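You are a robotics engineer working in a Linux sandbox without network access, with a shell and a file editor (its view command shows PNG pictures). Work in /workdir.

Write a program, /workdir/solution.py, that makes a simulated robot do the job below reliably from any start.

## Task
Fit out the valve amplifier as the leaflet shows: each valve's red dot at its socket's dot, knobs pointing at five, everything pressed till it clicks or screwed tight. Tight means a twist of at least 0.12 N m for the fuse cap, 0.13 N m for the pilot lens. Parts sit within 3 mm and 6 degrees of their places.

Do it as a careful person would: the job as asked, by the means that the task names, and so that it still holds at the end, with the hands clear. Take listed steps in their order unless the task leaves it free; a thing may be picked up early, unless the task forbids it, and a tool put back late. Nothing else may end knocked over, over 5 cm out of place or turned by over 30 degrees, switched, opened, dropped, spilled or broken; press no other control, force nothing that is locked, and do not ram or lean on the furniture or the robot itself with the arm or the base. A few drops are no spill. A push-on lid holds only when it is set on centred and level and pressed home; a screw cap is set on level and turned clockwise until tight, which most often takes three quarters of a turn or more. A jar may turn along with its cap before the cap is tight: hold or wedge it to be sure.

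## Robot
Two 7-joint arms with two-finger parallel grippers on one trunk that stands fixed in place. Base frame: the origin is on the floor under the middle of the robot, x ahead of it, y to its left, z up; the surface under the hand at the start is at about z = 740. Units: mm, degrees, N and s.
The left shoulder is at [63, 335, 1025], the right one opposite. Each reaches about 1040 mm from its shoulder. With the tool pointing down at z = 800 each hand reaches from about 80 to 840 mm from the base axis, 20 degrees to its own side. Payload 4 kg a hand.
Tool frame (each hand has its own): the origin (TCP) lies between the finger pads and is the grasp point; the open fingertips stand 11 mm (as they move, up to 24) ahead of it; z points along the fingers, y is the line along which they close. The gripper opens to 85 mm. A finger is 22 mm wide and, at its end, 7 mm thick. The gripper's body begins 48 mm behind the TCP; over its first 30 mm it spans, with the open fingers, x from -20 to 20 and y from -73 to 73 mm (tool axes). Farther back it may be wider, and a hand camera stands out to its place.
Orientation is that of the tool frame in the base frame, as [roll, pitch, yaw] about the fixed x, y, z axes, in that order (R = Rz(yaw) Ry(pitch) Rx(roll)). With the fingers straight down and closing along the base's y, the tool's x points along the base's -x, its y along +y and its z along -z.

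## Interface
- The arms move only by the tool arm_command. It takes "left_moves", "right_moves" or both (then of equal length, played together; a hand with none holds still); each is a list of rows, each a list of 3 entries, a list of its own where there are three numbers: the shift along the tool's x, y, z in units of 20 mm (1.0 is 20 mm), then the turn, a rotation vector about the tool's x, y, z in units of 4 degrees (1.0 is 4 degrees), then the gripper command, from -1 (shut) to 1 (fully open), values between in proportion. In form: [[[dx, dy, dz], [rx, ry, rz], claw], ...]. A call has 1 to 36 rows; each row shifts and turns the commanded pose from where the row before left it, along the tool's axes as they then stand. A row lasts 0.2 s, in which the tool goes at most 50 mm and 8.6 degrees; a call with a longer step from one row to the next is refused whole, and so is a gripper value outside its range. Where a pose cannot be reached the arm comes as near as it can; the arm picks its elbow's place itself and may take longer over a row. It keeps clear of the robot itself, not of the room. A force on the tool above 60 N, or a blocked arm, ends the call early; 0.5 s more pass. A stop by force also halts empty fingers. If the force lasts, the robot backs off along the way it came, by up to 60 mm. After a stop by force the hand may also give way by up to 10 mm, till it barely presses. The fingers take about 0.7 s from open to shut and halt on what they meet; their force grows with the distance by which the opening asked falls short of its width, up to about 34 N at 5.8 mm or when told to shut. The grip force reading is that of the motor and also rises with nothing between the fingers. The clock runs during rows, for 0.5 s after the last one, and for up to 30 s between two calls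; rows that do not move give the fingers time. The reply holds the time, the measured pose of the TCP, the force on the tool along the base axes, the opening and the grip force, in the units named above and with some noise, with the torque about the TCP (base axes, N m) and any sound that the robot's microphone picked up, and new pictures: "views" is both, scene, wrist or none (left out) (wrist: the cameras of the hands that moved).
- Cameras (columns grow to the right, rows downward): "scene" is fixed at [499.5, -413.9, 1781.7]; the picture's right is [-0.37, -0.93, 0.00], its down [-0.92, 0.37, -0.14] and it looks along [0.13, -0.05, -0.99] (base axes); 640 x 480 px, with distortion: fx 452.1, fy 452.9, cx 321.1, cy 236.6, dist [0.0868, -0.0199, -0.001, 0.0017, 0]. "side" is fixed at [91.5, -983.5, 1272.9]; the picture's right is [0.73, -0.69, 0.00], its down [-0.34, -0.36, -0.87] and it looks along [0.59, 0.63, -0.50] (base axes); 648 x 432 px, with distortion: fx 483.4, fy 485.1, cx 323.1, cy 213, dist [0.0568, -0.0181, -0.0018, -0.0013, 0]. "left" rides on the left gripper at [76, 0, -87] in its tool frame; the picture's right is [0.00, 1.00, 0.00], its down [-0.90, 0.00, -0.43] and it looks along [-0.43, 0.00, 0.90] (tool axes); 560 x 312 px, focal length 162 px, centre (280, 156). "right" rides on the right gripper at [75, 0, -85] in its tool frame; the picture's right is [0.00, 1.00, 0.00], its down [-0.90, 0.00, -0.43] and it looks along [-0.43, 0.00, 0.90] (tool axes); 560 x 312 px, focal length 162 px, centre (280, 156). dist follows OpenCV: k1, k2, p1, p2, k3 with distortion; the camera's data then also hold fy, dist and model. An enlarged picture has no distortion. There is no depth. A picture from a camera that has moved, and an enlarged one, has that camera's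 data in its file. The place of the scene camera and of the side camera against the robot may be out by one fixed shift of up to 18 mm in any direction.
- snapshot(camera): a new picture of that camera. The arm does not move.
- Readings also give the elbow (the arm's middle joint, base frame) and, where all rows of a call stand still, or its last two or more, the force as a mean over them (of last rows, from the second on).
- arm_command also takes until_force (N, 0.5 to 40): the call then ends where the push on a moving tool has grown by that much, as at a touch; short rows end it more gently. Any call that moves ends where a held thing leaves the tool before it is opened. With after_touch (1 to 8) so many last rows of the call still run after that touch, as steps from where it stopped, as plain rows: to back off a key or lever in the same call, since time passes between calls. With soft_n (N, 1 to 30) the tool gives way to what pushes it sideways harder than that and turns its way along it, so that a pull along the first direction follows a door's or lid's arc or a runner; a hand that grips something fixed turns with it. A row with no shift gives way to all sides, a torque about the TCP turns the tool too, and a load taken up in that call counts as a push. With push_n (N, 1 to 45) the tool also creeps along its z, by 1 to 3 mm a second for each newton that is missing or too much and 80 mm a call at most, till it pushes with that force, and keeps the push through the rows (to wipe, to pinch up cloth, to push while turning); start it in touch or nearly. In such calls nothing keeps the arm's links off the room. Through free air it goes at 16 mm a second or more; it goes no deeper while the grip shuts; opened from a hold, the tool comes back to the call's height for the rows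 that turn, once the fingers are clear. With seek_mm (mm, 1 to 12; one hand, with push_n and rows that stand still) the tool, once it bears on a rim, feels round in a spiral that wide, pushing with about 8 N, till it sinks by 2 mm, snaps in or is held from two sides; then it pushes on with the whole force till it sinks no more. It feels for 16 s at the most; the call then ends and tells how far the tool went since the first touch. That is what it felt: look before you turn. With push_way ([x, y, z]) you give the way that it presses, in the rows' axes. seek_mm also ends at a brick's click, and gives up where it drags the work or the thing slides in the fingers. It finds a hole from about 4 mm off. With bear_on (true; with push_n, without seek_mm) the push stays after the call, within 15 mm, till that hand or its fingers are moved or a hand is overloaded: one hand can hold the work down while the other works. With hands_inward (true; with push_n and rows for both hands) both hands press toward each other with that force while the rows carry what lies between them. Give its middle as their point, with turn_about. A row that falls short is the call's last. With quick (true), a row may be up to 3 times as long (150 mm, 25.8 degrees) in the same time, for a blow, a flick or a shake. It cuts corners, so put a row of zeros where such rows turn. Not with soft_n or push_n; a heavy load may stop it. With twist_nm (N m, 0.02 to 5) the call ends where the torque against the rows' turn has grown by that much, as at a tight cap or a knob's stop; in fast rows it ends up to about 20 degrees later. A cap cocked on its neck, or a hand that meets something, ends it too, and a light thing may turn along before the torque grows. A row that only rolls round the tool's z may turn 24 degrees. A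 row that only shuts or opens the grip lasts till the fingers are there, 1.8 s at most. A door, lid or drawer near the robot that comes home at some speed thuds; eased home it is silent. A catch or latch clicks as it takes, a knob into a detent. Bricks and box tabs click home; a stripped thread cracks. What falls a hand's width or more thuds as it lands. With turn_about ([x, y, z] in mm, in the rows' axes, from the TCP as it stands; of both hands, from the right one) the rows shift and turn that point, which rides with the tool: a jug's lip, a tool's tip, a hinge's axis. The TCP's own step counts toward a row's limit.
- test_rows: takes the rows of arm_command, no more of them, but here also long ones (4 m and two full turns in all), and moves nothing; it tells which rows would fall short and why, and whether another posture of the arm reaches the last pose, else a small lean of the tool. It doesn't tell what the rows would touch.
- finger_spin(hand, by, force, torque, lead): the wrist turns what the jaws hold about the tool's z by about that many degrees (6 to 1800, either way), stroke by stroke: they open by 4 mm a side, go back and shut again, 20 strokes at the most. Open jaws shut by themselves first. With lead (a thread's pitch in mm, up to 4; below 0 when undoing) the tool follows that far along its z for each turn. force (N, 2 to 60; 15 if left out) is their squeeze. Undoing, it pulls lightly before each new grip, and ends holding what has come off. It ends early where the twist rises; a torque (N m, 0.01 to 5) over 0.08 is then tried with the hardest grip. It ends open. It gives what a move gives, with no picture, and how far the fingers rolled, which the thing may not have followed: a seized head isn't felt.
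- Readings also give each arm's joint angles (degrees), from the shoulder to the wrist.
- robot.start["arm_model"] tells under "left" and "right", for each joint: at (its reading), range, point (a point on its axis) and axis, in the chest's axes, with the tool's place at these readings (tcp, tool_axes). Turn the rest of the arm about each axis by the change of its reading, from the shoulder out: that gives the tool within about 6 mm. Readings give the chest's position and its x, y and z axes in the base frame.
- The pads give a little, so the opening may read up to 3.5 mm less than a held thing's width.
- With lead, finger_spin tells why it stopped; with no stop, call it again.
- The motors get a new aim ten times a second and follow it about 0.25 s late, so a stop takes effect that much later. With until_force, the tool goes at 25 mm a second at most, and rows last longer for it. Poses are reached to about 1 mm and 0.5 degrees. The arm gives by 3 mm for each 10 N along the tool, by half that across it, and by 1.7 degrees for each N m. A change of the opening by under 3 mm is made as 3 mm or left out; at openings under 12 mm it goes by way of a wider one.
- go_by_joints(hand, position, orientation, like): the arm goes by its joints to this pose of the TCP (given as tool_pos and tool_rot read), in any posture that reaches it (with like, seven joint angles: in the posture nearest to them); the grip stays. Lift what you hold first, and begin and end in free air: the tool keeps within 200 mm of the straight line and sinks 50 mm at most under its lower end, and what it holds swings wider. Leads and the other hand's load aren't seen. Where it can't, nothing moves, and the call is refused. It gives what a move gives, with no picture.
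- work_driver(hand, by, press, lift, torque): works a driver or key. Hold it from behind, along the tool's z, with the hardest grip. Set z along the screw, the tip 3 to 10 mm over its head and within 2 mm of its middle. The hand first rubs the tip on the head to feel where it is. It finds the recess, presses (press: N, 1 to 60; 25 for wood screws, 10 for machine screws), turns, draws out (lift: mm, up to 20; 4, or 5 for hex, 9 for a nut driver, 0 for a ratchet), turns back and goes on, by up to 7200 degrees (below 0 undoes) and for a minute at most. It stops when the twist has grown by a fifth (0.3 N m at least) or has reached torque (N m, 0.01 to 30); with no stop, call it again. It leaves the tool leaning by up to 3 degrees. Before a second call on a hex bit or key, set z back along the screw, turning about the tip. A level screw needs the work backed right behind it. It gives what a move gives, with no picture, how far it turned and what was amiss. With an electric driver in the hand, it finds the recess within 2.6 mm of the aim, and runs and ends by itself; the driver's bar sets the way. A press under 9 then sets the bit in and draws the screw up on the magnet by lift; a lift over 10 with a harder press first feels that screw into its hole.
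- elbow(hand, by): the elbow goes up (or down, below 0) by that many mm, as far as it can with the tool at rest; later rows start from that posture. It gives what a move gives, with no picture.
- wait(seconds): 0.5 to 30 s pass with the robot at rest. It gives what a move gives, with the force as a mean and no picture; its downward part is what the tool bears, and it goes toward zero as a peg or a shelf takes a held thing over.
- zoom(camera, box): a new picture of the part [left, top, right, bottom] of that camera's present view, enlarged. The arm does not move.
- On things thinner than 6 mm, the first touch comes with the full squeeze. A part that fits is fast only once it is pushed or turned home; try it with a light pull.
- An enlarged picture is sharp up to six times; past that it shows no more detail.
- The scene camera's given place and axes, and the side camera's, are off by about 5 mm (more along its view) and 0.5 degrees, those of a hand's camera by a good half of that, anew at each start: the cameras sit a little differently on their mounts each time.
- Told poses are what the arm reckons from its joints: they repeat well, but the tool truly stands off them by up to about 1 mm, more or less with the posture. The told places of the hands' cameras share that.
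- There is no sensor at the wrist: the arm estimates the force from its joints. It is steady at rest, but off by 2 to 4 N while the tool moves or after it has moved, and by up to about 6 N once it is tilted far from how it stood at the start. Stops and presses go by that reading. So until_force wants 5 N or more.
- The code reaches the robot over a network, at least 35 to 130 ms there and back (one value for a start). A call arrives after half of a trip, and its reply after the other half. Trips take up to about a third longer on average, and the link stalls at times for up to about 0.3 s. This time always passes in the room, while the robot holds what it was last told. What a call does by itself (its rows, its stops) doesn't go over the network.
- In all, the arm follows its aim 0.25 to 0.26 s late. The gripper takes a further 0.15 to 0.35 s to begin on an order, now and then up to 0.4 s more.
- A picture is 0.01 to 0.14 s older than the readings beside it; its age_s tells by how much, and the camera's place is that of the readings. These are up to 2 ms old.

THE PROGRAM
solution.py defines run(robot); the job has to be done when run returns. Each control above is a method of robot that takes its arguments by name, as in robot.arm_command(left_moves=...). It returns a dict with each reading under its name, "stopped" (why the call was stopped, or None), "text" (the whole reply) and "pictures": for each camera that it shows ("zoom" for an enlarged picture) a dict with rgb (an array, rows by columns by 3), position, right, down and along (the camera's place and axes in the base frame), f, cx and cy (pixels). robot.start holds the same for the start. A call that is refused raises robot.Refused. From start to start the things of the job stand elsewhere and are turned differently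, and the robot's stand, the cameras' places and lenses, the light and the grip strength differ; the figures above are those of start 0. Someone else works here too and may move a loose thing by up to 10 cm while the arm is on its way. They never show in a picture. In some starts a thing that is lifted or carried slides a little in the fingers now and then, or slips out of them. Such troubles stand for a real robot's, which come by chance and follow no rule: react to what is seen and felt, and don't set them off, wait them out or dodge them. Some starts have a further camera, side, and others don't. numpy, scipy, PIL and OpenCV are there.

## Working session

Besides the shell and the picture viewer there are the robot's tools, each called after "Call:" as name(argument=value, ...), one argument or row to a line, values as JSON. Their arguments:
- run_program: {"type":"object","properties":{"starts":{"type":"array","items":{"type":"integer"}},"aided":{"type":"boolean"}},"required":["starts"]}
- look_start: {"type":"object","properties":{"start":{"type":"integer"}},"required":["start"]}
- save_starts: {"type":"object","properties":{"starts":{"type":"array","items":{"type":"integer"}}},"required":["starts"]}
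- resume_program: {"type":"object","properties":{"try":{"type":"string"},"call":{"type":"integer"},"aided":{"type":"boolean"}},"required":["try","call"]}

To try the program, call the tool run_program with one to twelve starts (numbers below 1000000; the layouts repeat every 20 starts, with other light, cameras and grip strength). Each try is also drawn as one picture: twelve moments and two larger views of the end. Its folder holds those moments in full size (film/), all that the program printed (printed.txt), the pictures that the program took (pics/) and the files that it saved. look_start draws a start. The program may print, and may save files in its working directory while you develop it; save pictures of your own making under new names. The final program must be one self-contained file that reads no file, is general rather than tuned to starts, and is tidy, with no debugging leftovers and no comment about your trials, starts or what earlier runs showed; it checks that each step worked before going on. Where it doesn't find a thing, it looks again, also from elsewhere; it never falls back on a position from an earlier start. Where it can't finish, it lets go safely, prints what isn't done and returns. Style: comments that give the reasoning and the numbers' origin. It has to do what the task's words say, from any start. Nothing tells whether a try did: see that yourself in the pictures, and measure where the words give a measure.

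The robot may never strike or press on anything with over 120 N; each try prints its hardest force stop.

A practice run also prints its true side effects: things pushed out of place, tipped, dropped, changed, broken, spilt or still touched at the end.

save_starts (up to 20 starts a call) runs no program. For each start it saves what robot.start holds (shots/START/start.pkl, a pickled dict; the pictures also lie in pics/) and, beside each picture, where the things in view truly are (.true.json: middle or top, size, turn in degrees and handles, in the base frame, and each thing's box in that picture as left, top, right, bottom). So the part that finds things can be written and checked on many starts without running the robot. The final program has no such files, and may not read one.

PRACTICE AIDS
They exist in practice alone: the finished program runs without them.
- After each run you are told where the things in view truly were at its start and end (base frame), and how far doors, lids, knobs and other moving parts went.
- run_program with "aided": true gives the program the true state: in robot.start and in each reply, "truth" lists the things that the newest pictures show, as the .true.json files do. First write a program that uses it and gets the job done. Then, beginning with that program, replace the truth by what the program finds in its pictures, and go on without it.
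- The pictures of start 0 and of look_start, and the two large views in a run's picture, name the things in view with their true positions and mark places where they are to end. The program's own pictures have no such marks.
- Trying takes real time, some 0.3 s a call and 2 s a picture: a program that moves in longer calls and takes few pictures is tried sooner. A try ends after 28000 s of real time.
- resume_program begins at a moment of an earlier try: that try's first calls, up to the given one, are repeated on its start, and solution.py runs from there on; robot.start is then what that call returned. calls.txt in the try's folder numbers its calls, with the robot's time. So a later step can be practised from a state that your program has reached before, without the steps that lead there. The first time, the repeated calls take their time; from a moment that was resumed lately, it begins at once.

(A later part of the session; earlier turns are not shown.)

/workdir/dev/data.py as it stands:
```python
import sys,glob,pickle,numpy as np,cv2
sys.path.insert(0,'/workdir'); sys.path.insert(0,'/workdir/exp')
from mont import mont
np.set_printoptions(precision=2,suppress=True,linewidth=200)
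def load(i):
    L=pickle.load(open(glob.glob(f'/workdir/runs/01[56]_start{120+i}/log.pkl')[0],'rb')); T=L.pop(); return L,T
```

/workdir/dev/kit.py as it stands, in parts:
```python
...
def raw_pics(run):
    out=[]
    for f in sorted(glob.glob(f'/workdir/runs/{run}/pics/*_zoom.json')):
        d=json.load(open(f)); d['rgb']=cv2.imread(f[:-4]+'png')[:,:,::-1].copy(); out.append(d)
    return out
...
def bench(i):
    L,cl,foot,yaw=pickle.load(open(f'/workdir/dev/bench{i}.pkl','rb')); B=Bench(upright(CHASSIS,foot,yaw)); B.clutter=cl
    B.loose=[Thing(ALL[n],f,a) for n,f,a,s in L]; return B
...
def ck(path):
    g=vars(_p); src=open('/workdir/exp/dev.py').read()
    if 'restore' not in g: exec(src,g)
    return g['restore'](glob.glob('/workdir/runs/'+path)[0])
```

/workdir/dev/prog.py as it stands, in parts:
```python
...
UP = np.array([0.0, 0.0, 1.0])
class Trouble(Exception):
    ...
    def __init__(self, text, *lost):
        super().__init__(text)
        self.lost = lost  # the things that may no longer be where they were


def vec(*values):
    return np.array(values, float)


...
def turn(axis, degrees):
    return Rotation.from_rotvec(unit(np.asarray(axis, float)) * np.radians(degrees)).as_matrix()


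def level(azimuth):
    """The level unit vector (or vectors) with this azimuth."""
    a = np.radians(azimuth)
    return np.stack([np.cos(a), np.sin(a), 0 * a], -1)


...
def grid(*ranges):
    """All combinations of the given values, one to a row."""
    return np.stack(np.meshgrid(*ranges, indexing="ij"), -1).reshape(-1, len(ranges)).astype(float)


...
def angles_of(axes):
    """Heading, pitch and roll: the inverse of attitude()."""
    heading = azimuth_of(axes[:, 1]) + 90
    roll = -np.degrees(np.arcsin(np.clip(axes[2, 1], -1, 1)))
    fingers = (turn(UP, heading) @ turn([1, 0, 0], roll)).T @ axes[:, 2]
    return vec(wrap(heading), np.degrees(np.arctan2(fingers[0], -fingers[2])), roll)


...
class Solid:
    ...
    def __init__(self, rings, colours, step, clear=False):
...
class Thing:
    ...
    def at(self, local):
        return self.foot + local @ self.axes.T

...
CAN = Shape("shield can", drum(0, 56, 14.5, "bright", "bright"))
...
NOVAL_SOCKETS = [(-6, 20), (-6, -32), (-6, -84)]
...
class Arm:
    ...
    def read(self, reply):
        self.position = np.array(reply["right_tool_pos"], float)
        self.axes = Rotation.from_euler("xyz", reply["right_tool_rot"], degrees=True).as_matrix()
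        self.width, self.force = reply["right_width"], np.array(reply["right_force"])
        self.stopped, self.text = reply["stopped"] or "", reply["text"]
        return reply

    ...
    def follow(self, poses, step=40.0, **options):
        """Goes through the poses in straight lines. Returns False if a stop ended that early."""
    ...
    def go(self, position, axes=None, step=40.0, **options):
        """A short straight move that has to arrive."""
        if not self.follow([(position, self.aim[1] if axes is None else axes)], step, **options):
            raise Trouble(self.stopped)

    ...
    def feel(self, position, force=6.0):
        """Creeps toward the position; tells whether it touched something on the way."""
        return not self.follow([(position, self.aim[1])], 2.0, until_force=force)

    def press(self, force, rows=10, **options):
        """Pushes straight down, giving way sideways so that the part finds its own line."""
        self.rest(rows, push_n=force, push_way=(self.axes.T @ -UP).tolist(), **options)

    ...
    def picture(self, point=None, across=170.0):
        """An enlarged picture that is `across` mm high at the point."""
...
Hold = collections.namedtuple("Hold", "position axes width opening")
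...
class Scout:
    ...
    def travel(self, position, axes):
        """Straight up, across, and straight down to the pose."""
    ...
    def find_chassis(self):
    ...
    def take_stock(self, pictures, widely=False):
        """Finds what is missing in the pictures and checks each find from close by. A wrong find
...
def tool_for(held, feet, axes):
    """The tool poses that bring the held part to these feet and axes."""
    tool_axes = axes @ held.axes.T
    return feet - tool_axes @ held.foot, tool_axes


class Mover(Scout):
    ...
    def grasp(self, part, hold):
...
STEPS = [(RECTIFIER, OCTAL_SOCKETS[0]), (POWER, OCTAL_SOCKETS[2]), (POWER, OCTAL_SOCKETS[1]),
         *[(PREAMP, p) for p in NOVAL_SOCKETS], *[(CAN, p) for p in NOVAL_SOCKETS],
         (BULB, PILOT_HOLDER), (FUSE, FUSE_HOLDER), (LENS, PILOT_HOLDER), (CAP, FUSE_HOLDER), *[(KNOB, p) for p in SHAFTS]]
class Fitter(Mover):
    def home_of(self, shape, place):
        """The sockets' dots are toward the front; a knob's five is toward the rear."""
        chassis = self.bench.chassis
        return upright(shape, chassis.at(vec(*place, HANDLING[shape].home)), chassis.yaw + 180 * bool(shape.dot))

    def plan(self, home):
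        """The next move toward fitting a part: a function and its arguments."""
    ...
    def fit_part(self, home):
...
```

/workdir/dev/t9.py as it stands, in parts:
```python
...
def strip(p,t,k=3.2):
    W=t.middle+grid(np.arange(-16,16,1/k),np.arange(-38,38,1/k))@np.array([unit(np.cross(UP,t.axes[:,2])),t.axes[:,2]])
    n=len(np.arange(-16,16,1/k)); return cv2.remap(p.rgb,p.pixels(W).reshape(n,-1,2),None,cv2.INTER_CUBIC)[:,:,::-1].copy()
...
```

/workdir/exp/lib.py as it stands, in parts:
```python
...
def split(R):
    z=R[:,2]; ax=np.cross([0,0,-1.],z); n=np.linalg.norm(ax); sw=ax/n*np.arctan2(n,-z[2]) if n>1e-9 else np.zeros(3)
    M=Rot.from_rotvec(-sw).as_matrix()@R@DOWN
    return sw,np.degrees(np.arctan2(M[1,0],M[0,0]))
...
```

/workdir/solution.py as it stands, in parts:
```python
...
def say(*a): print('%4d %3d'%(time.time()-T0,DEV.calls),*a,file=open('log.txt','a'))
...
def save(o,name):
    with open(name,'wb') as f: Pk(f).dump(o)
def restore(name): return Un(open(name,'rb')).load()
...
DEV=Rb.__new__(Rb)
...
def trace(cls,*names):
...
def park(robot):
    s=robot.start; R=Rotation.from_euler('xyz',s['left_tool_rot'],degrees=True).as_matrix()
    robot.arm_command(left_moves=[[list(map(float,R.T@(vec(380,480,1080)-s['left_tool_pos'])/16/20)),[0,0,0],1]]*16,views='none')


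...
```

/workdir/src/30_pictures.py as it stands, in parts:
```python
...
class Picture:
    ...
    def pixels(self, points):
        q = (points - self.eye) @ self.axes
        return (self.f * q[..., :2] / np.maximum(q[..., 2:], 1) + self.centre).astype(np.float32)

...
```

Call:
resume_program(
  try="029_start180",
  call=269,
  aided=true,
)

```text
start 180: the program crashed; ended at 597 s after 0 calls; force stops 0; side effects: none; picture: runs/030_start180/film.png
truly, at the start (base frame, mm): glass fuse middle [659.0, -757.0, 760.0], turned -75.0 degrees; pilot bulb middle [451.0, -706.0, 752.0], turned -8.0 degrees; guard rail middle [805.0, -179.0, 814.0], turned 0.0 degrees; guard rail middle [853.0, -180.0, 814.0], turned 0.0 degrees; rectifier valve middle [717.0, -192.0, 791.0], turned -65.0 degrees; power valve middle [657.0, -192.0, 798.0], turned -130.0 degrees; power valve middle [488.0, -140.0, 756.0], turned 52.0 degrees; preamp valve middle [716.0, -248.0, 782.0], turned -120.0 degrees; shield can middle [535.0, -373.0, 754.0], turned -19.0 degrees; preamp valve middle [656.0, -248.0, 782.0], turned -45.0 degrees; shield can middle [504.0, -288.0, 754.0], turned 133.0 degrees; preamp valve middle [522.0, -233.0, 750.0], turned 163.0 degrees; shield can middle [559.0, -447.0, 754.0], turned 109.0 degrees; pointer knob middle [519.0, -527.0, 750.0], turned 77.0 degrees; pointer knob middle [586.0, -546.0, 750.0], turned 44.0 degrees; pointer knob middle [466.0, -533.0, 750.0], turned -35.0 degrees
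truly, at the end (base frame, mm): glass fuse middle [659.0, -757.0, 760.0], turned -75.0 degrees; pilot bulb middle [451.0, -706.0, 752.0], turned -8.0 degrees; guard rail middle [805.0, -179.0, 814.0], turned 0.0 degrees; guard rail middle [853.0, -180.0, 814.0], turned 0.0 degrees; rectifier valve middle [796.0, -443.0, 838.0], turned -91.0 degrees; power valve middle [797.0, -544.0, 846.0], turned -85.0 degrees; power valve middle [795.0, -494.0, 845.0], turned -90.0 degrees; preamp valve middle [734.0, -522.0, 823.0], turned -89.0 degrees; shield can middle [535.0, -373.0, 754.0], turned -19.0 degrees; preamp valve middle [734.0, -470.0, 823.0], turned -91.0 degrees; shield can middle [504.0, -288.0, 754.0], turned 133.0 degrees; preamp valve middle [522.0, -233.0, 750.0], turned 163.0 degrees; shield can middle [559.0, -447.0, 754.0], turned 109.0 degrees; pointer knob middle [519.0, -527.0, 750.0], turned 77.0 degrees; pointer knob middle [586.0, -546.0, 750.0], turned 44.0 degrees; pointer knob middle [466.0, -533.0, 750.0], turned -35.0 degrees
Traceback (most recent call last):
  File "solution.py", line 1634, in <module>
    _ch=Mover.seen_slide
        ^^^^^^^^^^^^^^^^
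AttributeError: type object 'Mover' has no attribute 'seen_slide'
```

```bash
cd /workdir && grep -n "def " src/80_fitting.py src/70_moving.py | cut -c1-80; grep -n "seen_slide" -r src exp/dev.py; tail -8 exp/dev.py | cut -c1-150
```

```text
src/80_fitting.py:10:    def home_of(self, shape, place):
src/80_fitting.py:15:    def plan(self, home):
src/80_fitting.py:37:    def make_room(self, shape, fallback):
src/80_fitting.py:56:    def install(self, part, hold, home):
src/80_fitting.py:71:    def insert(self, position, axes, how):
src/80_fitting.py:88:    def ease_off(self, position, axes):
src/80_fitting.py:93:    def screw(self):
src/80_fitting.py:102:    def inspect(self, home):
src/80_fitting.py:117:    def set_right(self, home):
src/80_fitting.py:136:    def fit_part(self, home):
src/80_fitting.py:146:    def recover(self, trouble):
src/70_moving.py:7:def in_hand(shape, hold):
src/70_moving.py:12:def distance(one, other):
src/70_moving.py:18:def tool_for(held, feet, axes):
src/70_moving.py:25:    def approach(self, part, position, axes, opening):
src/70_moving.py:40:    def grasp(self, part, hold):
src/70_moving.py:58:    def carried(self):
src/70_moving.py:62:    def let_go(self, opening):
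src/70_moving.py:67:    def put_down(self, attitudes, costs):
src/70_moving.py:100:    def restage(self, part, hold):
src/70_moving.py:112:    def easiest_hold(self, part, relief):
src/70_moving.py:115:    def strokes(self, part):
src/70_moving.py:158:    def nudge(self, part, stroke):
                except Trouble as e: say('!',n,e); raise
                if r is not None: say('<',n,show(r))
                return r
            return g
        if hasattr(cls,n): setattr(cls,n,mk(getattr(cls,n),n))
def park(robot):
    s=robot.start; R=Rotation.from_euler('xyz',s['left_tool_rot'],degrees=True).as_matrix()
    robot.arm_command(left_moves=[[list(map(float,R.T@(vec(380,480,1080)-s['left_tool_pos'])/16/20)),[0,0,0],1]]*16,views='none')
```

```bash
cd /workdir && cat > exp/job.py <<'E'
trace(Scout,'examine','look_again'); trace(Mover,'approach','grasp','put_down','nudge','restage'); trace(Fitter,'install','inspect','recover','make_room')
def run(robot):
    try: run2(robot)
    except Exception: say('CRASH',traceback.format_exc()[-900:])
def run2(robot):
    DEV.__init__(robot); r=open('/workdir/dev/resume.txt').read().split(); DEV.verbose='v' in r
    if robot.start['clock']>0:
        J=restore('/workdir/runs/%s/ck_%s.pkl'%tuple(r[:2])); J=J[0] if isinstance(J,tuple) else J; DEV.calls=int(r[1])
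    else:
        park(DEV); J=Fitter(DEV); J.take_stock(J.find_chassis()); save(J,'ck_%d.pkl'%DEV.calls)
    J.__class__=Fitter
    for shape,place in STEPS[len(J.bench.fitted):]:
        J.fit_part(J.home_of(shape,place)); save(J,'ck_%d.pkl'%DEV.calls); say('DONE',shape.name)
E
cat > mk.sh <<'E'
#!/bin/bash
# solution.py = src/*.py ; with arguments, exp/ARG.py are appended (dev hooks / experiments)
cd /workdir
python3 - "$@" <<'PY'
import glob,sys
parts=[open(f).read().strip('\n') for f in sorted(glob.glob('src/*.py'))]
text='\n\n\n'.join(parts)+'\n'
open('dev/prog.py','w').write(text)
for a in sys.argv[1:]: text+='\n\n'+open(f'exp/{a}.py').read()
open('solution.py','w').write(text)
import runpy; assert 'run' in runpy.run_path('solution.py') or print('no run') or 1
PY
E
./mk.sh dev job; cat dev/resume.txt
```

```text
029_start180 269 v
```

Call:
resume_program(
  try="029_start180",
  call=269,
  aided=true,
)

```text
start 180: the program ran to its end; ended at 1674 s after 306 calls; force stops 0; side effects: none; picture: runs/031_start180/film.png
truly, at the start (base frame, mm): glass fuse middle [659.0, -757.0, 760.0], turned -75.0 degrees; pilot bulb middle [451.0, -706.0, 752.0], turned -8.0 degrees; guard rail middle [805.0, -179.0, 814.0], turned 0.0 degrees; guard rail middle [853.0, -180.0, 814.0], turned 0.0 degrees; rectifier valve middle [717.0, -192.0, 791.0], turned -65.0 degrees; power valve middle [657.0, -192.0, 798.0], turned -130.0 degrees; power valve middle [488.0, -140.0, 756.0], turned 52.0 degrees; preamp valve middle [716.0, -248.0, 782.0], turned -120.0 degrees; shield can middle [535.0, -373.0, 754.0], turned -19.0 degrees; preamp valve middle [656.0, -248.0, 782.0], turned -45.0 degrees; shield can middle [504.0, -288.0, 754.0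], turned 133.0 degrees; preamp valve middle [522.0, -233.0, 750.0], turned 163.0 degrees; shield can middle [559.0, -447.0, 754.0], turned 109.0 degrees; pointer knob middle [519.0, -527.0, 750.0], turned 77.0 degrees; pointer knob middle [586.0, -546.0, 750.0], turned 44.0 degrees; pointer knob middle [466.0, -533.0, 750.0], turned -35.0 degrees
truly, at the end (base frame, mm): glass fuse middle [728.0, -390.0, 798.0], turned -45.0 degrees; pilot bulb middle [678.0, -389.0, 806.0], turned 37.0 degrees; guard rail middle [805.0, -179.0, 814.0], turned 0.0 degrees; guard rail middle [853.0, -180.0, 814.0], turned 0.0 degrees; rectifier valve middle [795.0, -443.0, 838.0], turned -91.0 degrees; power valve middle [795.0, -545.0, 846.0], turned -85.0 degrees; power valve middle [795.0, -494.0, 845.0], turned -90.0 degrees; preamp valve middle [734.0, -522.0, 823.0], turned -89.0 degrees; shield can middle [734.0, -470.0, 826.0], turned -151.0 degrees; preamp valve middle [735.0, -471.0, 824.0], turned -79.0 degrees; shield can middle [734.0, -522.0, 826.0], turned 91.0 degrees; preamp valve middle [734.0, -574.0, 823.0], turned -90.0 degrees; shield can middle [734.0, -574.0, 826.0], turned 58.0 degrees; pointer knob middle [677.0, -525.0, 808.0], turned -91.0 degrees; pointer knob middle [677.0, -590.0, 808.0], turned -90.0 degrees; pointer knob middle [677.0, -460.0, 808.0], turned -90.0 degrees
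```

```bash
cd /workdir && cat > lg.sh <<'E'
#!/bin/bash
# lg.sh RUNPREFIX [from] [n] ; G=extra grep -v pattern
for r in runs/$1*; do sed -n '/> install\|> restage\|> make_room\|> hang/,$p' $r/log.txt | grep -v '8} .*\[\]$\|> inspect\|DONE\|> exam\|> approach\|> grasp\|> put_down\|< install'"${G:+\\|$G}" | sed "s/stopped in row [0-9]* (right hand): the force on the tool changed by as much as was asked[^']*/TOUCH/; s/ valve//g; s/Hold(.*//; s/ s0.00//g; s/arm_co //; s/'//g; s/  */ /g; s/\[ /[/g; s/ \]/]/g; s/^ *[0-9]* //" | cut -c1-${W:-200} | tail -n +${2:-1} | head -${3:-80}; tail -5 $r/printed.txt; done
E
G='{} .*\[\]$' ./lg.sh 031 1 120
```

```text
269 > restage preamp [521.9 -233.5 750.9] L70 s1.18 ([-18.3 0. 37.4], A[0. 70. 0.], 21, 41.00)
276 < examine preamp [522. -233.7 750.9] L70 s1.24 [T [-0. 0.7 -0.9] y163.0 t91]
283 {until_force: 5} [414.9 -586.3 777.7] F [-3.3 -1.1 9.6] w 20.8 [TOUCH]
288 < examine preamp [419.6 -568.1 768.] yaw6.3 s0.81 [T [0.4 -0.9 0.] y96.0 t0]
288 > install preamp [419.6 -568.1 768.] yaw6.3 s0.81 [T [0.4 -0.9 0.] y96.0 t0] ([1.9 0.8 52.2], A[-157.5 8. 0.], 21, 41.00) preamp [733.6 -573.8 823.] yaw179.9
296 {until_force: 6.0} [731.8 -574.7 853.] F [-0.2 1.3 4.5] w 20.3 [TOUCH]
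297 {push_n: 22, soft_n: 2} [731.4 -575.2 847.1] F [-3.2 -0.7 22.1] w 20.3 [heard: snap]
305 < inspect preamp [733.7 -573.6 823.] yaw-178.6 [T [0.3 -0.4 0.] y-90.0 t0]
305 > restage shield can [534.1 -372.9 754.5] L-19 s1.21 [T [0.9 -0.1 -0.5] y-19.0 t90] ([-15. 0. 36.3], A[0. 70. 0.], 29, 49.00)
315 < examine shield can [533.9 -372.9 754.5] L-19 s1.35 [T [1.1 -0.1 -0.5] y-19.0 t90]
322 {until_force: 5} [415.2 -609.2 775.9] F [-3.6 -2. 8.8] w 28.3 [TOUCH]
325 < examine shield can [419.1 -593.9 768.] yaw75.0 s1.29 [T [-0.1 -0.1 -0.] y-103.0 t0]
325 > install shield can [419.1 -593.9 768.] yaw75.0 s1.29 [T [-0.1 -0.1 -0.] y-103.0 t0] ([0. 0. 53.9], A[-105. 0. 0.], 29, 49.00) shield can [733.7 -469.8 826.] yaw-0.1
333 {until_force: 6.0} [732.9 -469.3 862.4] F [-0.4 1.9 3.4] w 27.6 [TOUCH]
334 {push_n: 22, soft_n: 2} [732.7 -468.6 862.3] F [-2.8 1.4 21.3] w 27.6 []
336 {push_n: 22, seek_mm: 4} [731.6 -468.2 861.9] F [-3.3 -3.5 9.5] w 27.6 [the right tool went since the first touch: [-1.6, 1.2, -0.8]]
337 {push_n: 22, soft_n: 2} [731.6 -468.1 861.8] F [-3.8 0.1 22.4] w 27.6 []
337 ! install the shield can did not go home
337 > recover the shield can did not go home
341 {until_force: 5} [419.9 -593.8 791.1] F [-1.2 1.7 3.4] w 27.6 [TOUCH]
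344 < examine shield can [419.6 -594.4 768.] yaw0.0 s1.25 [T [0.4 -0.6 -0.] y180.0 t0]
344 > install shield can [419.6 -594.4 768.] yaw0.0 s1.25 [T [0.4 -0.6 -0.] y180.0 t0] ([0. 0. 53.9], A[-30. 0. 0.], 29, 49.00) shield can [733.7 -469.8 826.] yaw-0.1
352 {until_force: 6.0} [733.8 -470.4 902.2] F [-1.1 0.4 3.8] w 28.3 [TOUCH]
353 {push_n: 22, soft_n: 2} [733.8 -470. 863.1] F [-5.1 0.8 13.4] w 28.3 []
355 {push_n: 22, seek_mm: 4} [735. -472.2 860.5] F [-1.5 2.7 9.2] w 28.3 [the right tool went since the first touch: [1.2, -2.1, -2.6]]
356 {push_n: 22, soft_n: 2} [735.5 -472.9 859.9] F [-1.4 1.6 20.1] w 28.3 []
356 ! install the shield can did not go home
356 > recover the shield can did not go home
360 {until_force: 5} [419.9 -594.5 791.7] F [0.5 -0.5 3.8] w 28.3 [TOUCH]
363 < examine shield can [418.9 -593. 768.] yaw0.0 s1.28 [T [0.1 -1. -0.] y-178.0 t0]
363 > install shield can [418.9 -593. 768.] yaw0.0 s1.28 [T [0.1 -1. -0.] y-178.0 t0] ([0. 0. 53.9], A[-30. 0. 0.], 29, 49.00) shield can [733.7 -469.8 826.] yaw-0.1
371 {until_force: 6.0} [733. -469.1 862.2] F [-1.8 -0.6 3.5] w 28.3 [TOUCH]
372 {push_n: 22, soft_n: 2} [734.2 -468.3 861.7] F [-2.1 0.8 20.8] w 28.3 []
374 {push_n: 22, seek_mm: 4} [736.3 -471. 846.3] F [-0.3 0.2 4.5] w 27.6 [the right tool went since the first touch: [2.2, -1.6, -15.8], heard: snap, stopped in row 10 (right hand): it sank and bears 
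379 < inspect shield can [733.7 -469.6 826.] yaw-0.1 [T [0.3 -0.4 -0.] y-151.0 t0]
379 > restage shield can [504.1 -288.6 754.5] L133 s1.23 [T [-0.1 0.6 -0.5] y133.0 t90] ([-14.1 0. 38.3], A[0. 62. 0.], 29, 49.00)
389 < examine shield can [503.7 -288.7 754.5] L133 s1.28 [T [0.3 0.7 -0.5] y133.0 t90]
397 {until_force: 5} [432. -586.8 779.3] F [-2.2 1.2 3.8] w 28.3 [TOUCH]
402 < examine shield can [419.9 -593.5 768.] yaw-150.0 s1.26 [T [0.1 -0.5 -0.] y31.0 t0]
402 > install shield can [419.9 -593.5 768.] yaw-150.0 s1.26 [T [0.1 -0.5 -0.] y31.0 t0] ([0. 0. 53.9], A[120. 0. 0.], 29, 49.00) shield can [733.7 -521.8 826.] yaw-0.1
410 {until_force: 6.0} [733.3 -521.9 853.] F [0. 0.3 5.5] w 28.3 [TOUCH]
411 {push_n: 22, soft_n: 2} [733.7 -522. 851.6] F [-0.8 0.9 22.] w 28.3 [heard: snap]
416 < inspect shield can [733.5 -521.6 826.] yaw-0.1 [T [0.5 -0.4 -0.] y91.0 t0]
416 > restage shield can [559. -447.4 754.5] L109 s1.50 [T [-0. 0.4 -0.5] y109.0 t90] ([-14.1 0. 38.3], A[0. 62. 0.], 29, 49.00)
425 < examine shield can [558.8 -447.2 754.5] L109 s1.55 [T [0.2 0.2 -0.5] y109.0 t90]
433 {until_force: 5} [431.7 -587. 779.] F [0. 0.8 3.6] w 28.3 [TOUCH]
438 < examine shield can [418.8 -593.6 768.] yaw-150.0 s1.26 [T [0.2 -0.4 -0.] y29.0 t0]
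438 > install shield can [418.8 -593.6 768.] yaw-150.0 s1.26 [T [0.2 -0.4 -0.] y29.0 t0] ([1.7 -1. 53.8], A[150. 8. 0.], 29, 49.00) shield can [733.6 -573.8 826.] yaw-0.1
446 {until_force: 6.0} [731.7 -575.7 852.8] F [-2.3 -0.9 7.1] w 28.3 []
447 {push_n: 22, soft_n: 2} [731.8 -575. 851.5] F [-1.1 -0.7 20.1] w 28.3 [heard: snap]
452 < inspect shield can [732.9 -573.7 826.] yaw-0.1 [T [1.1 -0.3 -0.] y58.0 t0]
452 > install pilot bulb [450.9 -705. 752.5] yaw0.0 s1.70 [T [0.1 -1. -0.5] y-8.0 t0] ([0. 0. 38.6], A[-45. 0. 0.], 10.50, 30.50) pilot bulb [677.8 -389.7 806.] yaw-0.1
460 {until_force: 6.0} [677.9 -389.4 832.4] F [-0.7 -0.7 4.7] w 9.9 [TOUCH]
465 < inspect pilot bulb [677.6 -389.2 806.] yaw-0.1 [T [0.4 0.2 -0.] y37.0 t0]
465 > install fuse [658.3 -756.5 760.] yaw0.0 s1.68 [T [0.7 -0.5 -0.] y-75.0 t0] ([-2.6 1.5 48.4], A[-30. 8. 0.], 6.30, 26.30) fuse [727.8 -389.8 798.] yaw-0.1
473 {until_force: 6.0} [725.2 -389.8 830.8] F [-3.2 1.1 8.4] w 6.0 []
478 < inspect fuse [727.3 -390.6 798.] yaw-0.1 [T [0.7 -0.4 -0.] y-44.0 t0]
478 > restage pilot lens [596.9 -675.6 749.5] L-117 s1.64 ([-19.4 0. 26.3], A[0. 62. 0.], 19, 39.00)
487 {until_force: 5} [414.6 -587.4 767.8] F [-2.9 -0.3 9.5] w 20.3 [TOUCH]
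491 < examine pilot lens [417.4 -572.4 754.5] yaw75.0 s1.72
491 > install pilot lens [417.4 -572.4 754.5] yaw75.0 s1.72 ([0. 0. 35.5], A[-105. 0. 0.], 19, 39.00) pilot lens [677.8 -389.7 811.] yaw-0.1
499 {until_force: 6.0} [677.8 -388.8 838.5] F [0. 0.9 3.9] w 18.5 [TOUCH]
500 finger {hand: right, by: 720, force: 15, torque: 0.2, lead: 1} [678.1 -390. 836.2] F [-0.9 -0.4 2.2] w 28.3 [fingers rolled: 720.0, strokes: 5]
501 finger {hand: right, by: 720, force: 15, torque: 0.2, lead: 1} [677.7 -389.9 835.9] F [-1.2 0.8 1.3] w 28.3 [fingers rolled: 152.0, strokes: 3, stopped: the twist at the wrist rose to the torque a
504 < inspect pilot lens [678. -389.6 811.] yaw-0.1
504 > install fuse cap [521.8 -743.9 750.3] yaw0.0 s1.61 ([0. 0. 34.], A[-45. 0. 0.], 19.50, 39.50) fuse cap [727.8 -389.8 807.] yaw-0.1
509 < examine fuse cap [521.6 -743.7 750.3] yaw0.0 s1.62
516 {until_force: 6.0} [727.3 -389.3 836.] F [-1.1 1.4 5.2] w 19.5 [TOUCH]
517 finger {hand: right, by: 720, force: 15, torque: 0.2, lead: 1} [728. -389.9 834.9] F [-0.1 -0.9 2.3] w 30.4 [fingers rolled: 720.0, strokes: 5]
518 finger {hand: right, by: 720, force: 15, torque: 0.2, lead: 1} [727.7 -390.1 834.5] F [-0.1 -0.8 1.5] w 29.6 [fingers rolled: 143.0, strokes: 3, stopped: the twist at the wrist rose to the torque 
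522 < inspect fuse cap [727.8 -389.8 807.] yaw-0.1
522 > install knob [465.3 -533.3 750.6] yaw54.4 s1.47 [T [0.7 0.3 -0.6] y-35.0 t0] ([0. 0. 38.8], A[0. 0. 0.], 12, 32.00) knob [674.7 -459.7 808.1] yaw-0.1
530 {until_force: 6.0} [674.7 -459.9 847.4] F [-2.2 0.5 3.7] w 12.0 [TOUCH]
531 {push_n: 18, soft_n: 2} [674.4 -459.8 847.3] F [-4.1 1.6 17.5] w 12.0 []
533 {push_n: 18, seek_mm: 4} [676.1 -459.8 835.3] F [0.7 0.9 5.1] w 12.0 [the right tool went since the first touch: [1.8, 0.0, -12.1], heard: snap, stopped in row 10 (right hand): it sank and bears a
538 < inspect knob [676. -459.6 808.1] yaw-0.8 [T [1. -0.4 -0.1] y-90.0 t0]
538 > install knob [519.5 -526.6 750.6] yaw168.2 s1.48 [T [-0.5 -0.4 -0.6] y77.0 t0] ([-6. 0. 38.], A[-180. -16. 0.], 12, 32.00) knob [674.7 -524.7 808.1] yaw-0.1
546 {until_force: 6.0} [669. -525.4 838.] F [-2.4 0.4 3.5] w 12.0 [TOUCH]
547 {push_n: 18, soft_n: 2} [669.1 -525.1 836.2] F [-2.7 1.3 17.6] w 12.0 [heard: snap]
552 < inspect knob [675.9 -524.7 808.1] yaw-1.2 [T [1.1 -0.3 -0.1] y-91.0 t0]
552 > install knob [586.3 -546. 750.6] yaw134.8 s1.57 [T [-0.3 -0. -0.6] y44.0 t0] ([3. 0. 38.6], A[0. -8. 0.], 12, 32.00) knob [674.6 -589.7 808.1] yaw-0.1
560 {until_force: 6.0} [678.3 -589.8 837.1] F [-1.2 -0.1 9.2] w 12.0 []
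561 {push_n: 18, soft_n: 2} [677.7 -589.6 836.] F [-2.2 2.5 17.3] w 12.0 [heard: snap]
566 < inspect knob [676.2 -589.7 808.1] yaw-0.8 [T [0.8 -0.3 -0.1] y-90.0 t0]
575 < inspect knob [675.8 -589.4 808.1] yaw-0.1 [T [1.2 -0.6 -0.1] y-90.0 t0]
```

View /workdir/runs/031_start180/film.png

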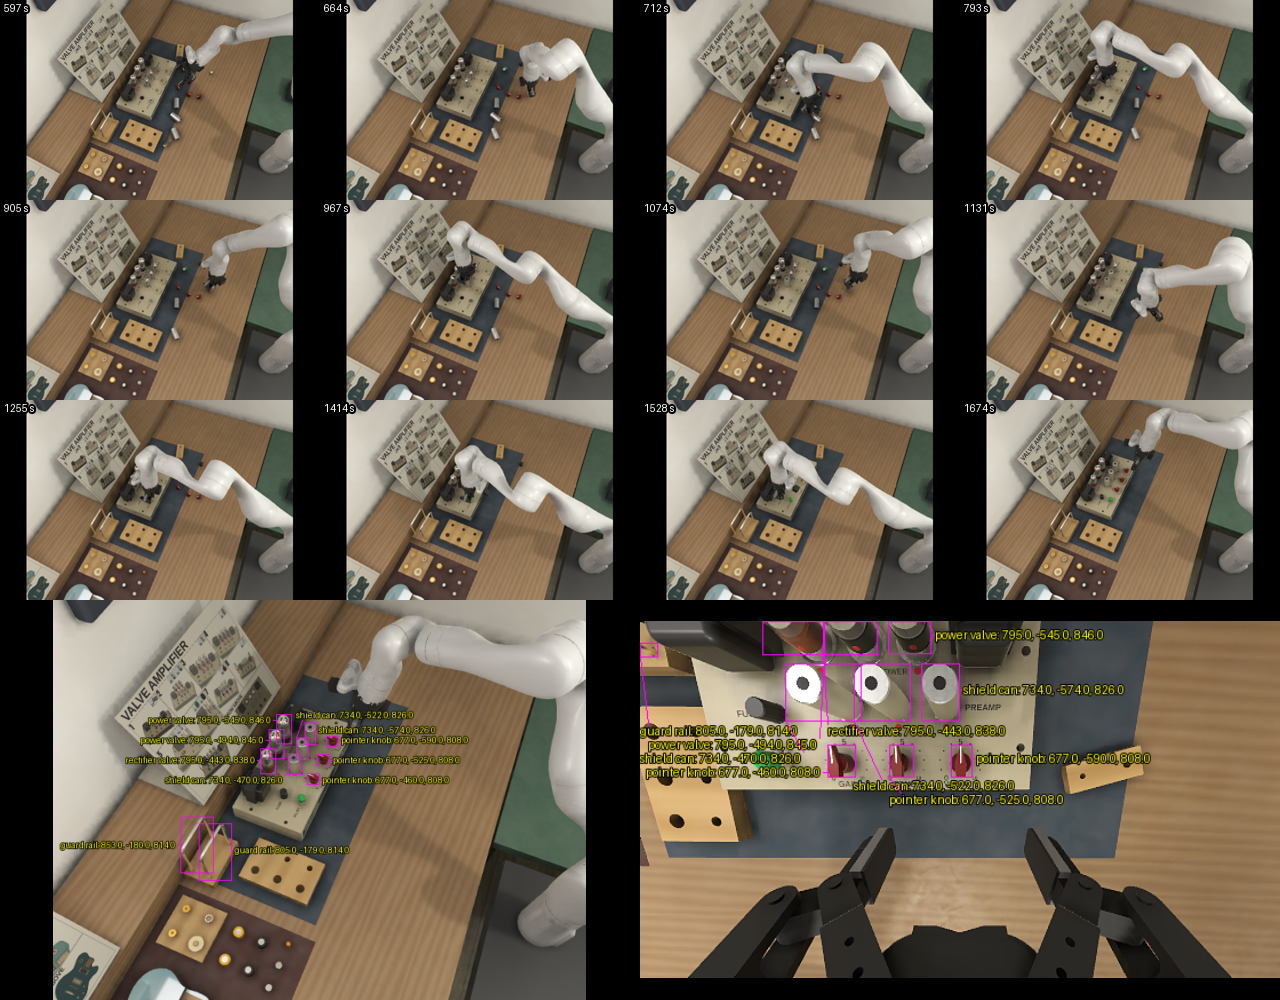

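```bash
cd /workdir && cat > exp/e20.py <<'E'
def run(robot):
    DEV.__init__(robot); J=restore('/workdir/runs/031_start180/ck_305.pkl'); DEV.calls=305; arm=J.arm
    home=J.home_of(CAN,NOVAL_SOCKETS[0]); m,*a=J.plan(home); m(*a); m,part,hold,_=J.plan(home); J.grasp(part,hold)
    pos,axes=tool_for(J.held,home.foot,turn(UP,-angles_of(hold.axes)[0])@home.axes)
    J.travel(pos+UP*70,axes); arm.go(pos+UP*14,axes,5); save((J,pos,axes),'ck_%d.pkl'%DEV.calls); print(DEV.calls,pos,angles_of(axes),arm.width)
    for x in np.arange(-1.5,1.6,.6):
        row=[]
        for y in np.arange(-1.5,1.6,.6):
            p=pos+vec(x,y,0); arm.go(p+UP*14,axes,5); t=arm.feel(p+UP*5); d=arm.position-pos
            row.append('%s%+.1f,%+.1f,%4.1f'%('X' if t else ' ',*d))
        print(*row,sep=' |')
    for how in ('seek','spiral'):
      for off in ((1.3,0),(-1.3,0),(0,1.3),(0,-1.3)):
        p=pos+vec(*off,0); arm.go(arm.position+UP*(pos[2]+14-arm.position[2]),axes,5); arm.go(p+UP*14,axes,5); t=arm.feel(p+UP*5); d=arm.position-pos; c=arm.robot.wait(seconds=.5)['clock']
        if t and how=='seek': arm.press(8,seek_mm=2)
        elif t:
            a=np.arange(1,35); pts=p+level(a*40.)*(a[:,None]*.055); pts[:,2]=arm.position[2]
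            arm.follow([(q,axes) for q in pts],push_n=4,push_way=(axes.T@-UP).tolist())
        print(how,off,t,d,'->',arm.position-pos,arm.force,arm.width,'snap' in arm.text)
    arm.go(arm.position+UP*70,axes,5); arm.picture(home.middle,150); print([ (t['centre'],t['yaw'],t['tilt']) for t in DEV.truth if 'pre' in t['name'] or 'can' in t['name']])
E
./mk.sh dev e20
```

```text
(no output)
```

Call:
resume_program(
  try="031_start180",
  call=305,
  aided=true,
)

```text
start 180: the program ran to its end; ended at 1003 s after 132 calls; force stops 0; side effects: va can0 is still touched; picture: runs/032_start180/film.png
truly, at the start (base frame, mm): glass fuse middle [659.0, -757.0, 760.0], turned -75.0 degrees; pilot bulb middle [451.0, -706.0, 752.0], turned -8.0 degrees; guard rail middle [805.0, -179.0, 814.0], turned 0.0 degrees; guard rail middle [853.0, -180.0, 814.0], turned 0.0 degrees; rectifier valve middle [717.0, -192.0, 791.0], turned -65.0 degrees; power valve middle [657.0, -192.0, 798.0], turned -130.0 degrees; power valve middle [488.0, -140.0, 756.0], turned 52.0 degrees; preamp valve middle [716.0, -248.0, 782.0], turned -120.0 degrees; shield can middle [535.0, -373.0, 754.0], turned -19.0 degrees; preamp valve middle [656.0, -248.0, 782.0], turned -45.0 degrees; shield can middle [504.0, -288.0, 754.0], turned 133.0 degrees; preamp valve middle [522.0, -233.0, 750.0], turned 163.0 degrees; shield can middle [559.0, -447.0, 754.0], turned 109.0 degrees; pointer knob middle [519.0, -527.0, 750.0], turned 77.0 degrees; pointer knob middle [586.0, -546.0, 750.0], turned 44.0 degrees; pointer knob middle [466.0, -533.0, 750.0], turned -35.0 degrees
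truly, at the end (base frame, mm): glass fuse middle [659.0, -757.0, 760.0], turned -75.0 degrees; pilot bulb middle [451.0, -706.0, 752.0], turned -8.0 degrees; guard rail middle [805.0, -179.0, 814.0], turned 0.0 degrees; guard rail middle [853.0, -180.0, 814.0], turned 0.0 degrees; rectifier valve middle [795.0, -443.0, 838.0], turned -91.0 degrees; power valve middle [796.0, -545.0, 846.0], turned -85.0 degrees; power valve middle [795.0, -494.0, 845.0], turned -90.0 degrees; preamp valve middle [734.0, -522.0, 823.0], turned -89.0 degrees; shield can middle [734.0, -472.0, 902.0], turned -75.0 degrees; preamp valve middle [734.0, -471.0, 823.0], turned -91.0 degrees; shield can middle [504.0, -288.0, 754.0], turned 133.0 degrees; preamp valve middle [734.0, -574.0, 823.0], turned -90.0 degrees; shield can middle [559.0, -447.0, 754.0], turned 109.0 degrees; pointer knob middle [519.0, -527.0, 750.0], turned 77.0 degrees; pointer knob middle [586.0, -546.0, 750.0], turned 44.0 degrees; pointer knob middle [466.0, -533.0, 750.0], turned -35.0 degrees
324 [ 733.6 -469.8  851.6] [-0.1  0.  -0. ] 27.6
X-1.0,-2.1,10.9 |X-1.3,-1.1,10.9 |X-1.9,-0.0,10.9 |X-1.0,+0.6,10.9 |X-1.6,+0.4,11.0 |X-1.1,+1.4,10.9
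X-0.9,-1.2,10.8 |X-0.5,-1.4,10.9 |X-1.2,-0.3,10.7 | -0.5,+0.2, 4.6 |X-1.0,+1.2,11.1 |X-1.1,+1.3,10.9
X-0.3,-1.8,10.8 | +0.1,-0.6, 4.9 | +0.2,+0.3, 4.8 | +0.1,+0.2, 4.7 |X-0.3,+1.3,10.8 |X-0.8,+1.4,11.1
X+0.4,-1.9,10.8 |X+0.5,-0.6,11.0 |X+0.7,-0.7,11.0 |X+0.1,+0.1,11.1 |X+1.0,+0.5,11.0 |X+0.1,+2.1,10.9
X+0.9,-2.0,10.9 |X+1.4,-0.4,10.8 |X+0.5,-0.7,11.2 |X+0.7,+0.5,11.0 |X+1.6,+0.8,11.0 |X+1.2,+1.7,11.0
X+1.6,-1.8,11.0 |X+1.6,-0.5,11.0 |X+1.8,-0.7,11.2 |X+1.5,+0.4,10.9 |X+1.1,+1.5,11.0 |X+1.7,+1.6,10.9
seek (1.3, 0) True [ 1.  -0.  11.1] -> [-1.6 -0.8  1.4] [-1.4  1.5  3.1] 27.6 False
seek (-1.3, 0) False [-1.5  0.1  4.5] -> [-1.5  0.1  4.5] [0.3 1.3 1.5] 27.6 False
seek (0, 1.3) True [ 0.   1.1 11.1] -> [0.  0.7 1.2] [-1.8  0.2  2. ] 27.6 False
seek (0, -1.3) True [-0.5 -1.2 10.6] -> [0.3 1.  1. ] [-2.2 -0.6  3.4] 27.6 False
spiral (1.3, 0) True [ 1.8 -0.1 10.5] -> [ 0.5 -0.9  1.4] [-2.4  4.3  3.9] 27.6 False
spiral (-1.3, 0) True [-0.3 -0.6 10.9] -> [-1.8 -1.7 10.8] [-2.4  1.9  3.1] 27.6 False
spiral (0, 1.3) True [-0.1  0.9 10.8] -> [ 0.   0.8 10.8] [0.  1.7 4.4] 27.6 False
spiral (0, -1.3) True [ 0.2 -1.1 10.7] -> [ 0.3 -1.1  8.2] [-0.6  2.   2.5] 27.6 False
[([734.0, -522.0, 823.0], -89.0, 0), ([734.0, -472.0, 902.0], -75.0, 0), ([734.0, -471.0, 823.0], -91.0, 2), ([504.0, -288.0, 754.0], 133.0, 90), ([734.0, -574.0, 823.0], -90.0, 0), ([559.0, -447.0, 754.0], 109.0, 90)]
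```

```bash
cd /workdir && cat > dev/t26.py <<'E'
from kit import *
J=ck('031_start180/ck_575.pkl'); cam=J.arm.camera
P=[Picture(d,cam) for d in raw_pics('031_start180')]
ims=[]
for h in J.bench.fitted[-5:]:
    v=min(P[::-1],key=lambda p:np.linalg.norm((p.eye-h.middle)[:2])//4+(p.grain>.4)*100); print(v.eye-h.middle,v.grain)
    g=grid(np.linspace(24,-24,320),np.linspace(24,-24,320))
    for z in ([21,7] if h is J.bench.fitted[-1] else [h.shape.length]):
        im=cv2.remap(v.rgb,v.pixels(h.at(np.c_[g,0*g[:,0]+z])).reshape(320,320,2),None,cv2.INTER_CUBIC)[:,:,::-1].copy()
        for k in range(-20,21,5):
            u=int(159.5-k*319/48); cv2.line(im,(110,u),(120 if k else 135,u),(0,255,0)); cv2.line(im,(u,0),(u,10 if k else 25),(0,255,0))
        ims.append(im)
cv2.imwrite('/workdir/v/a.png',np.vstack([np.hstack(ims[:3]),np.hstack(ims[3:])]))
E
cd dev && python3 t26.py
```

```text
[ -1.5   0.4 203.3] 0.3300393361741331
[ -1.    0.3 199.3] 0.32568359797129814
[ -0.6   0.  199.5] 0.3275787523233804
[ -1.1   0.5 199.1] 0.32743315188720096
[ -1.6   0.3 199.8] 0.3277795336645943
```

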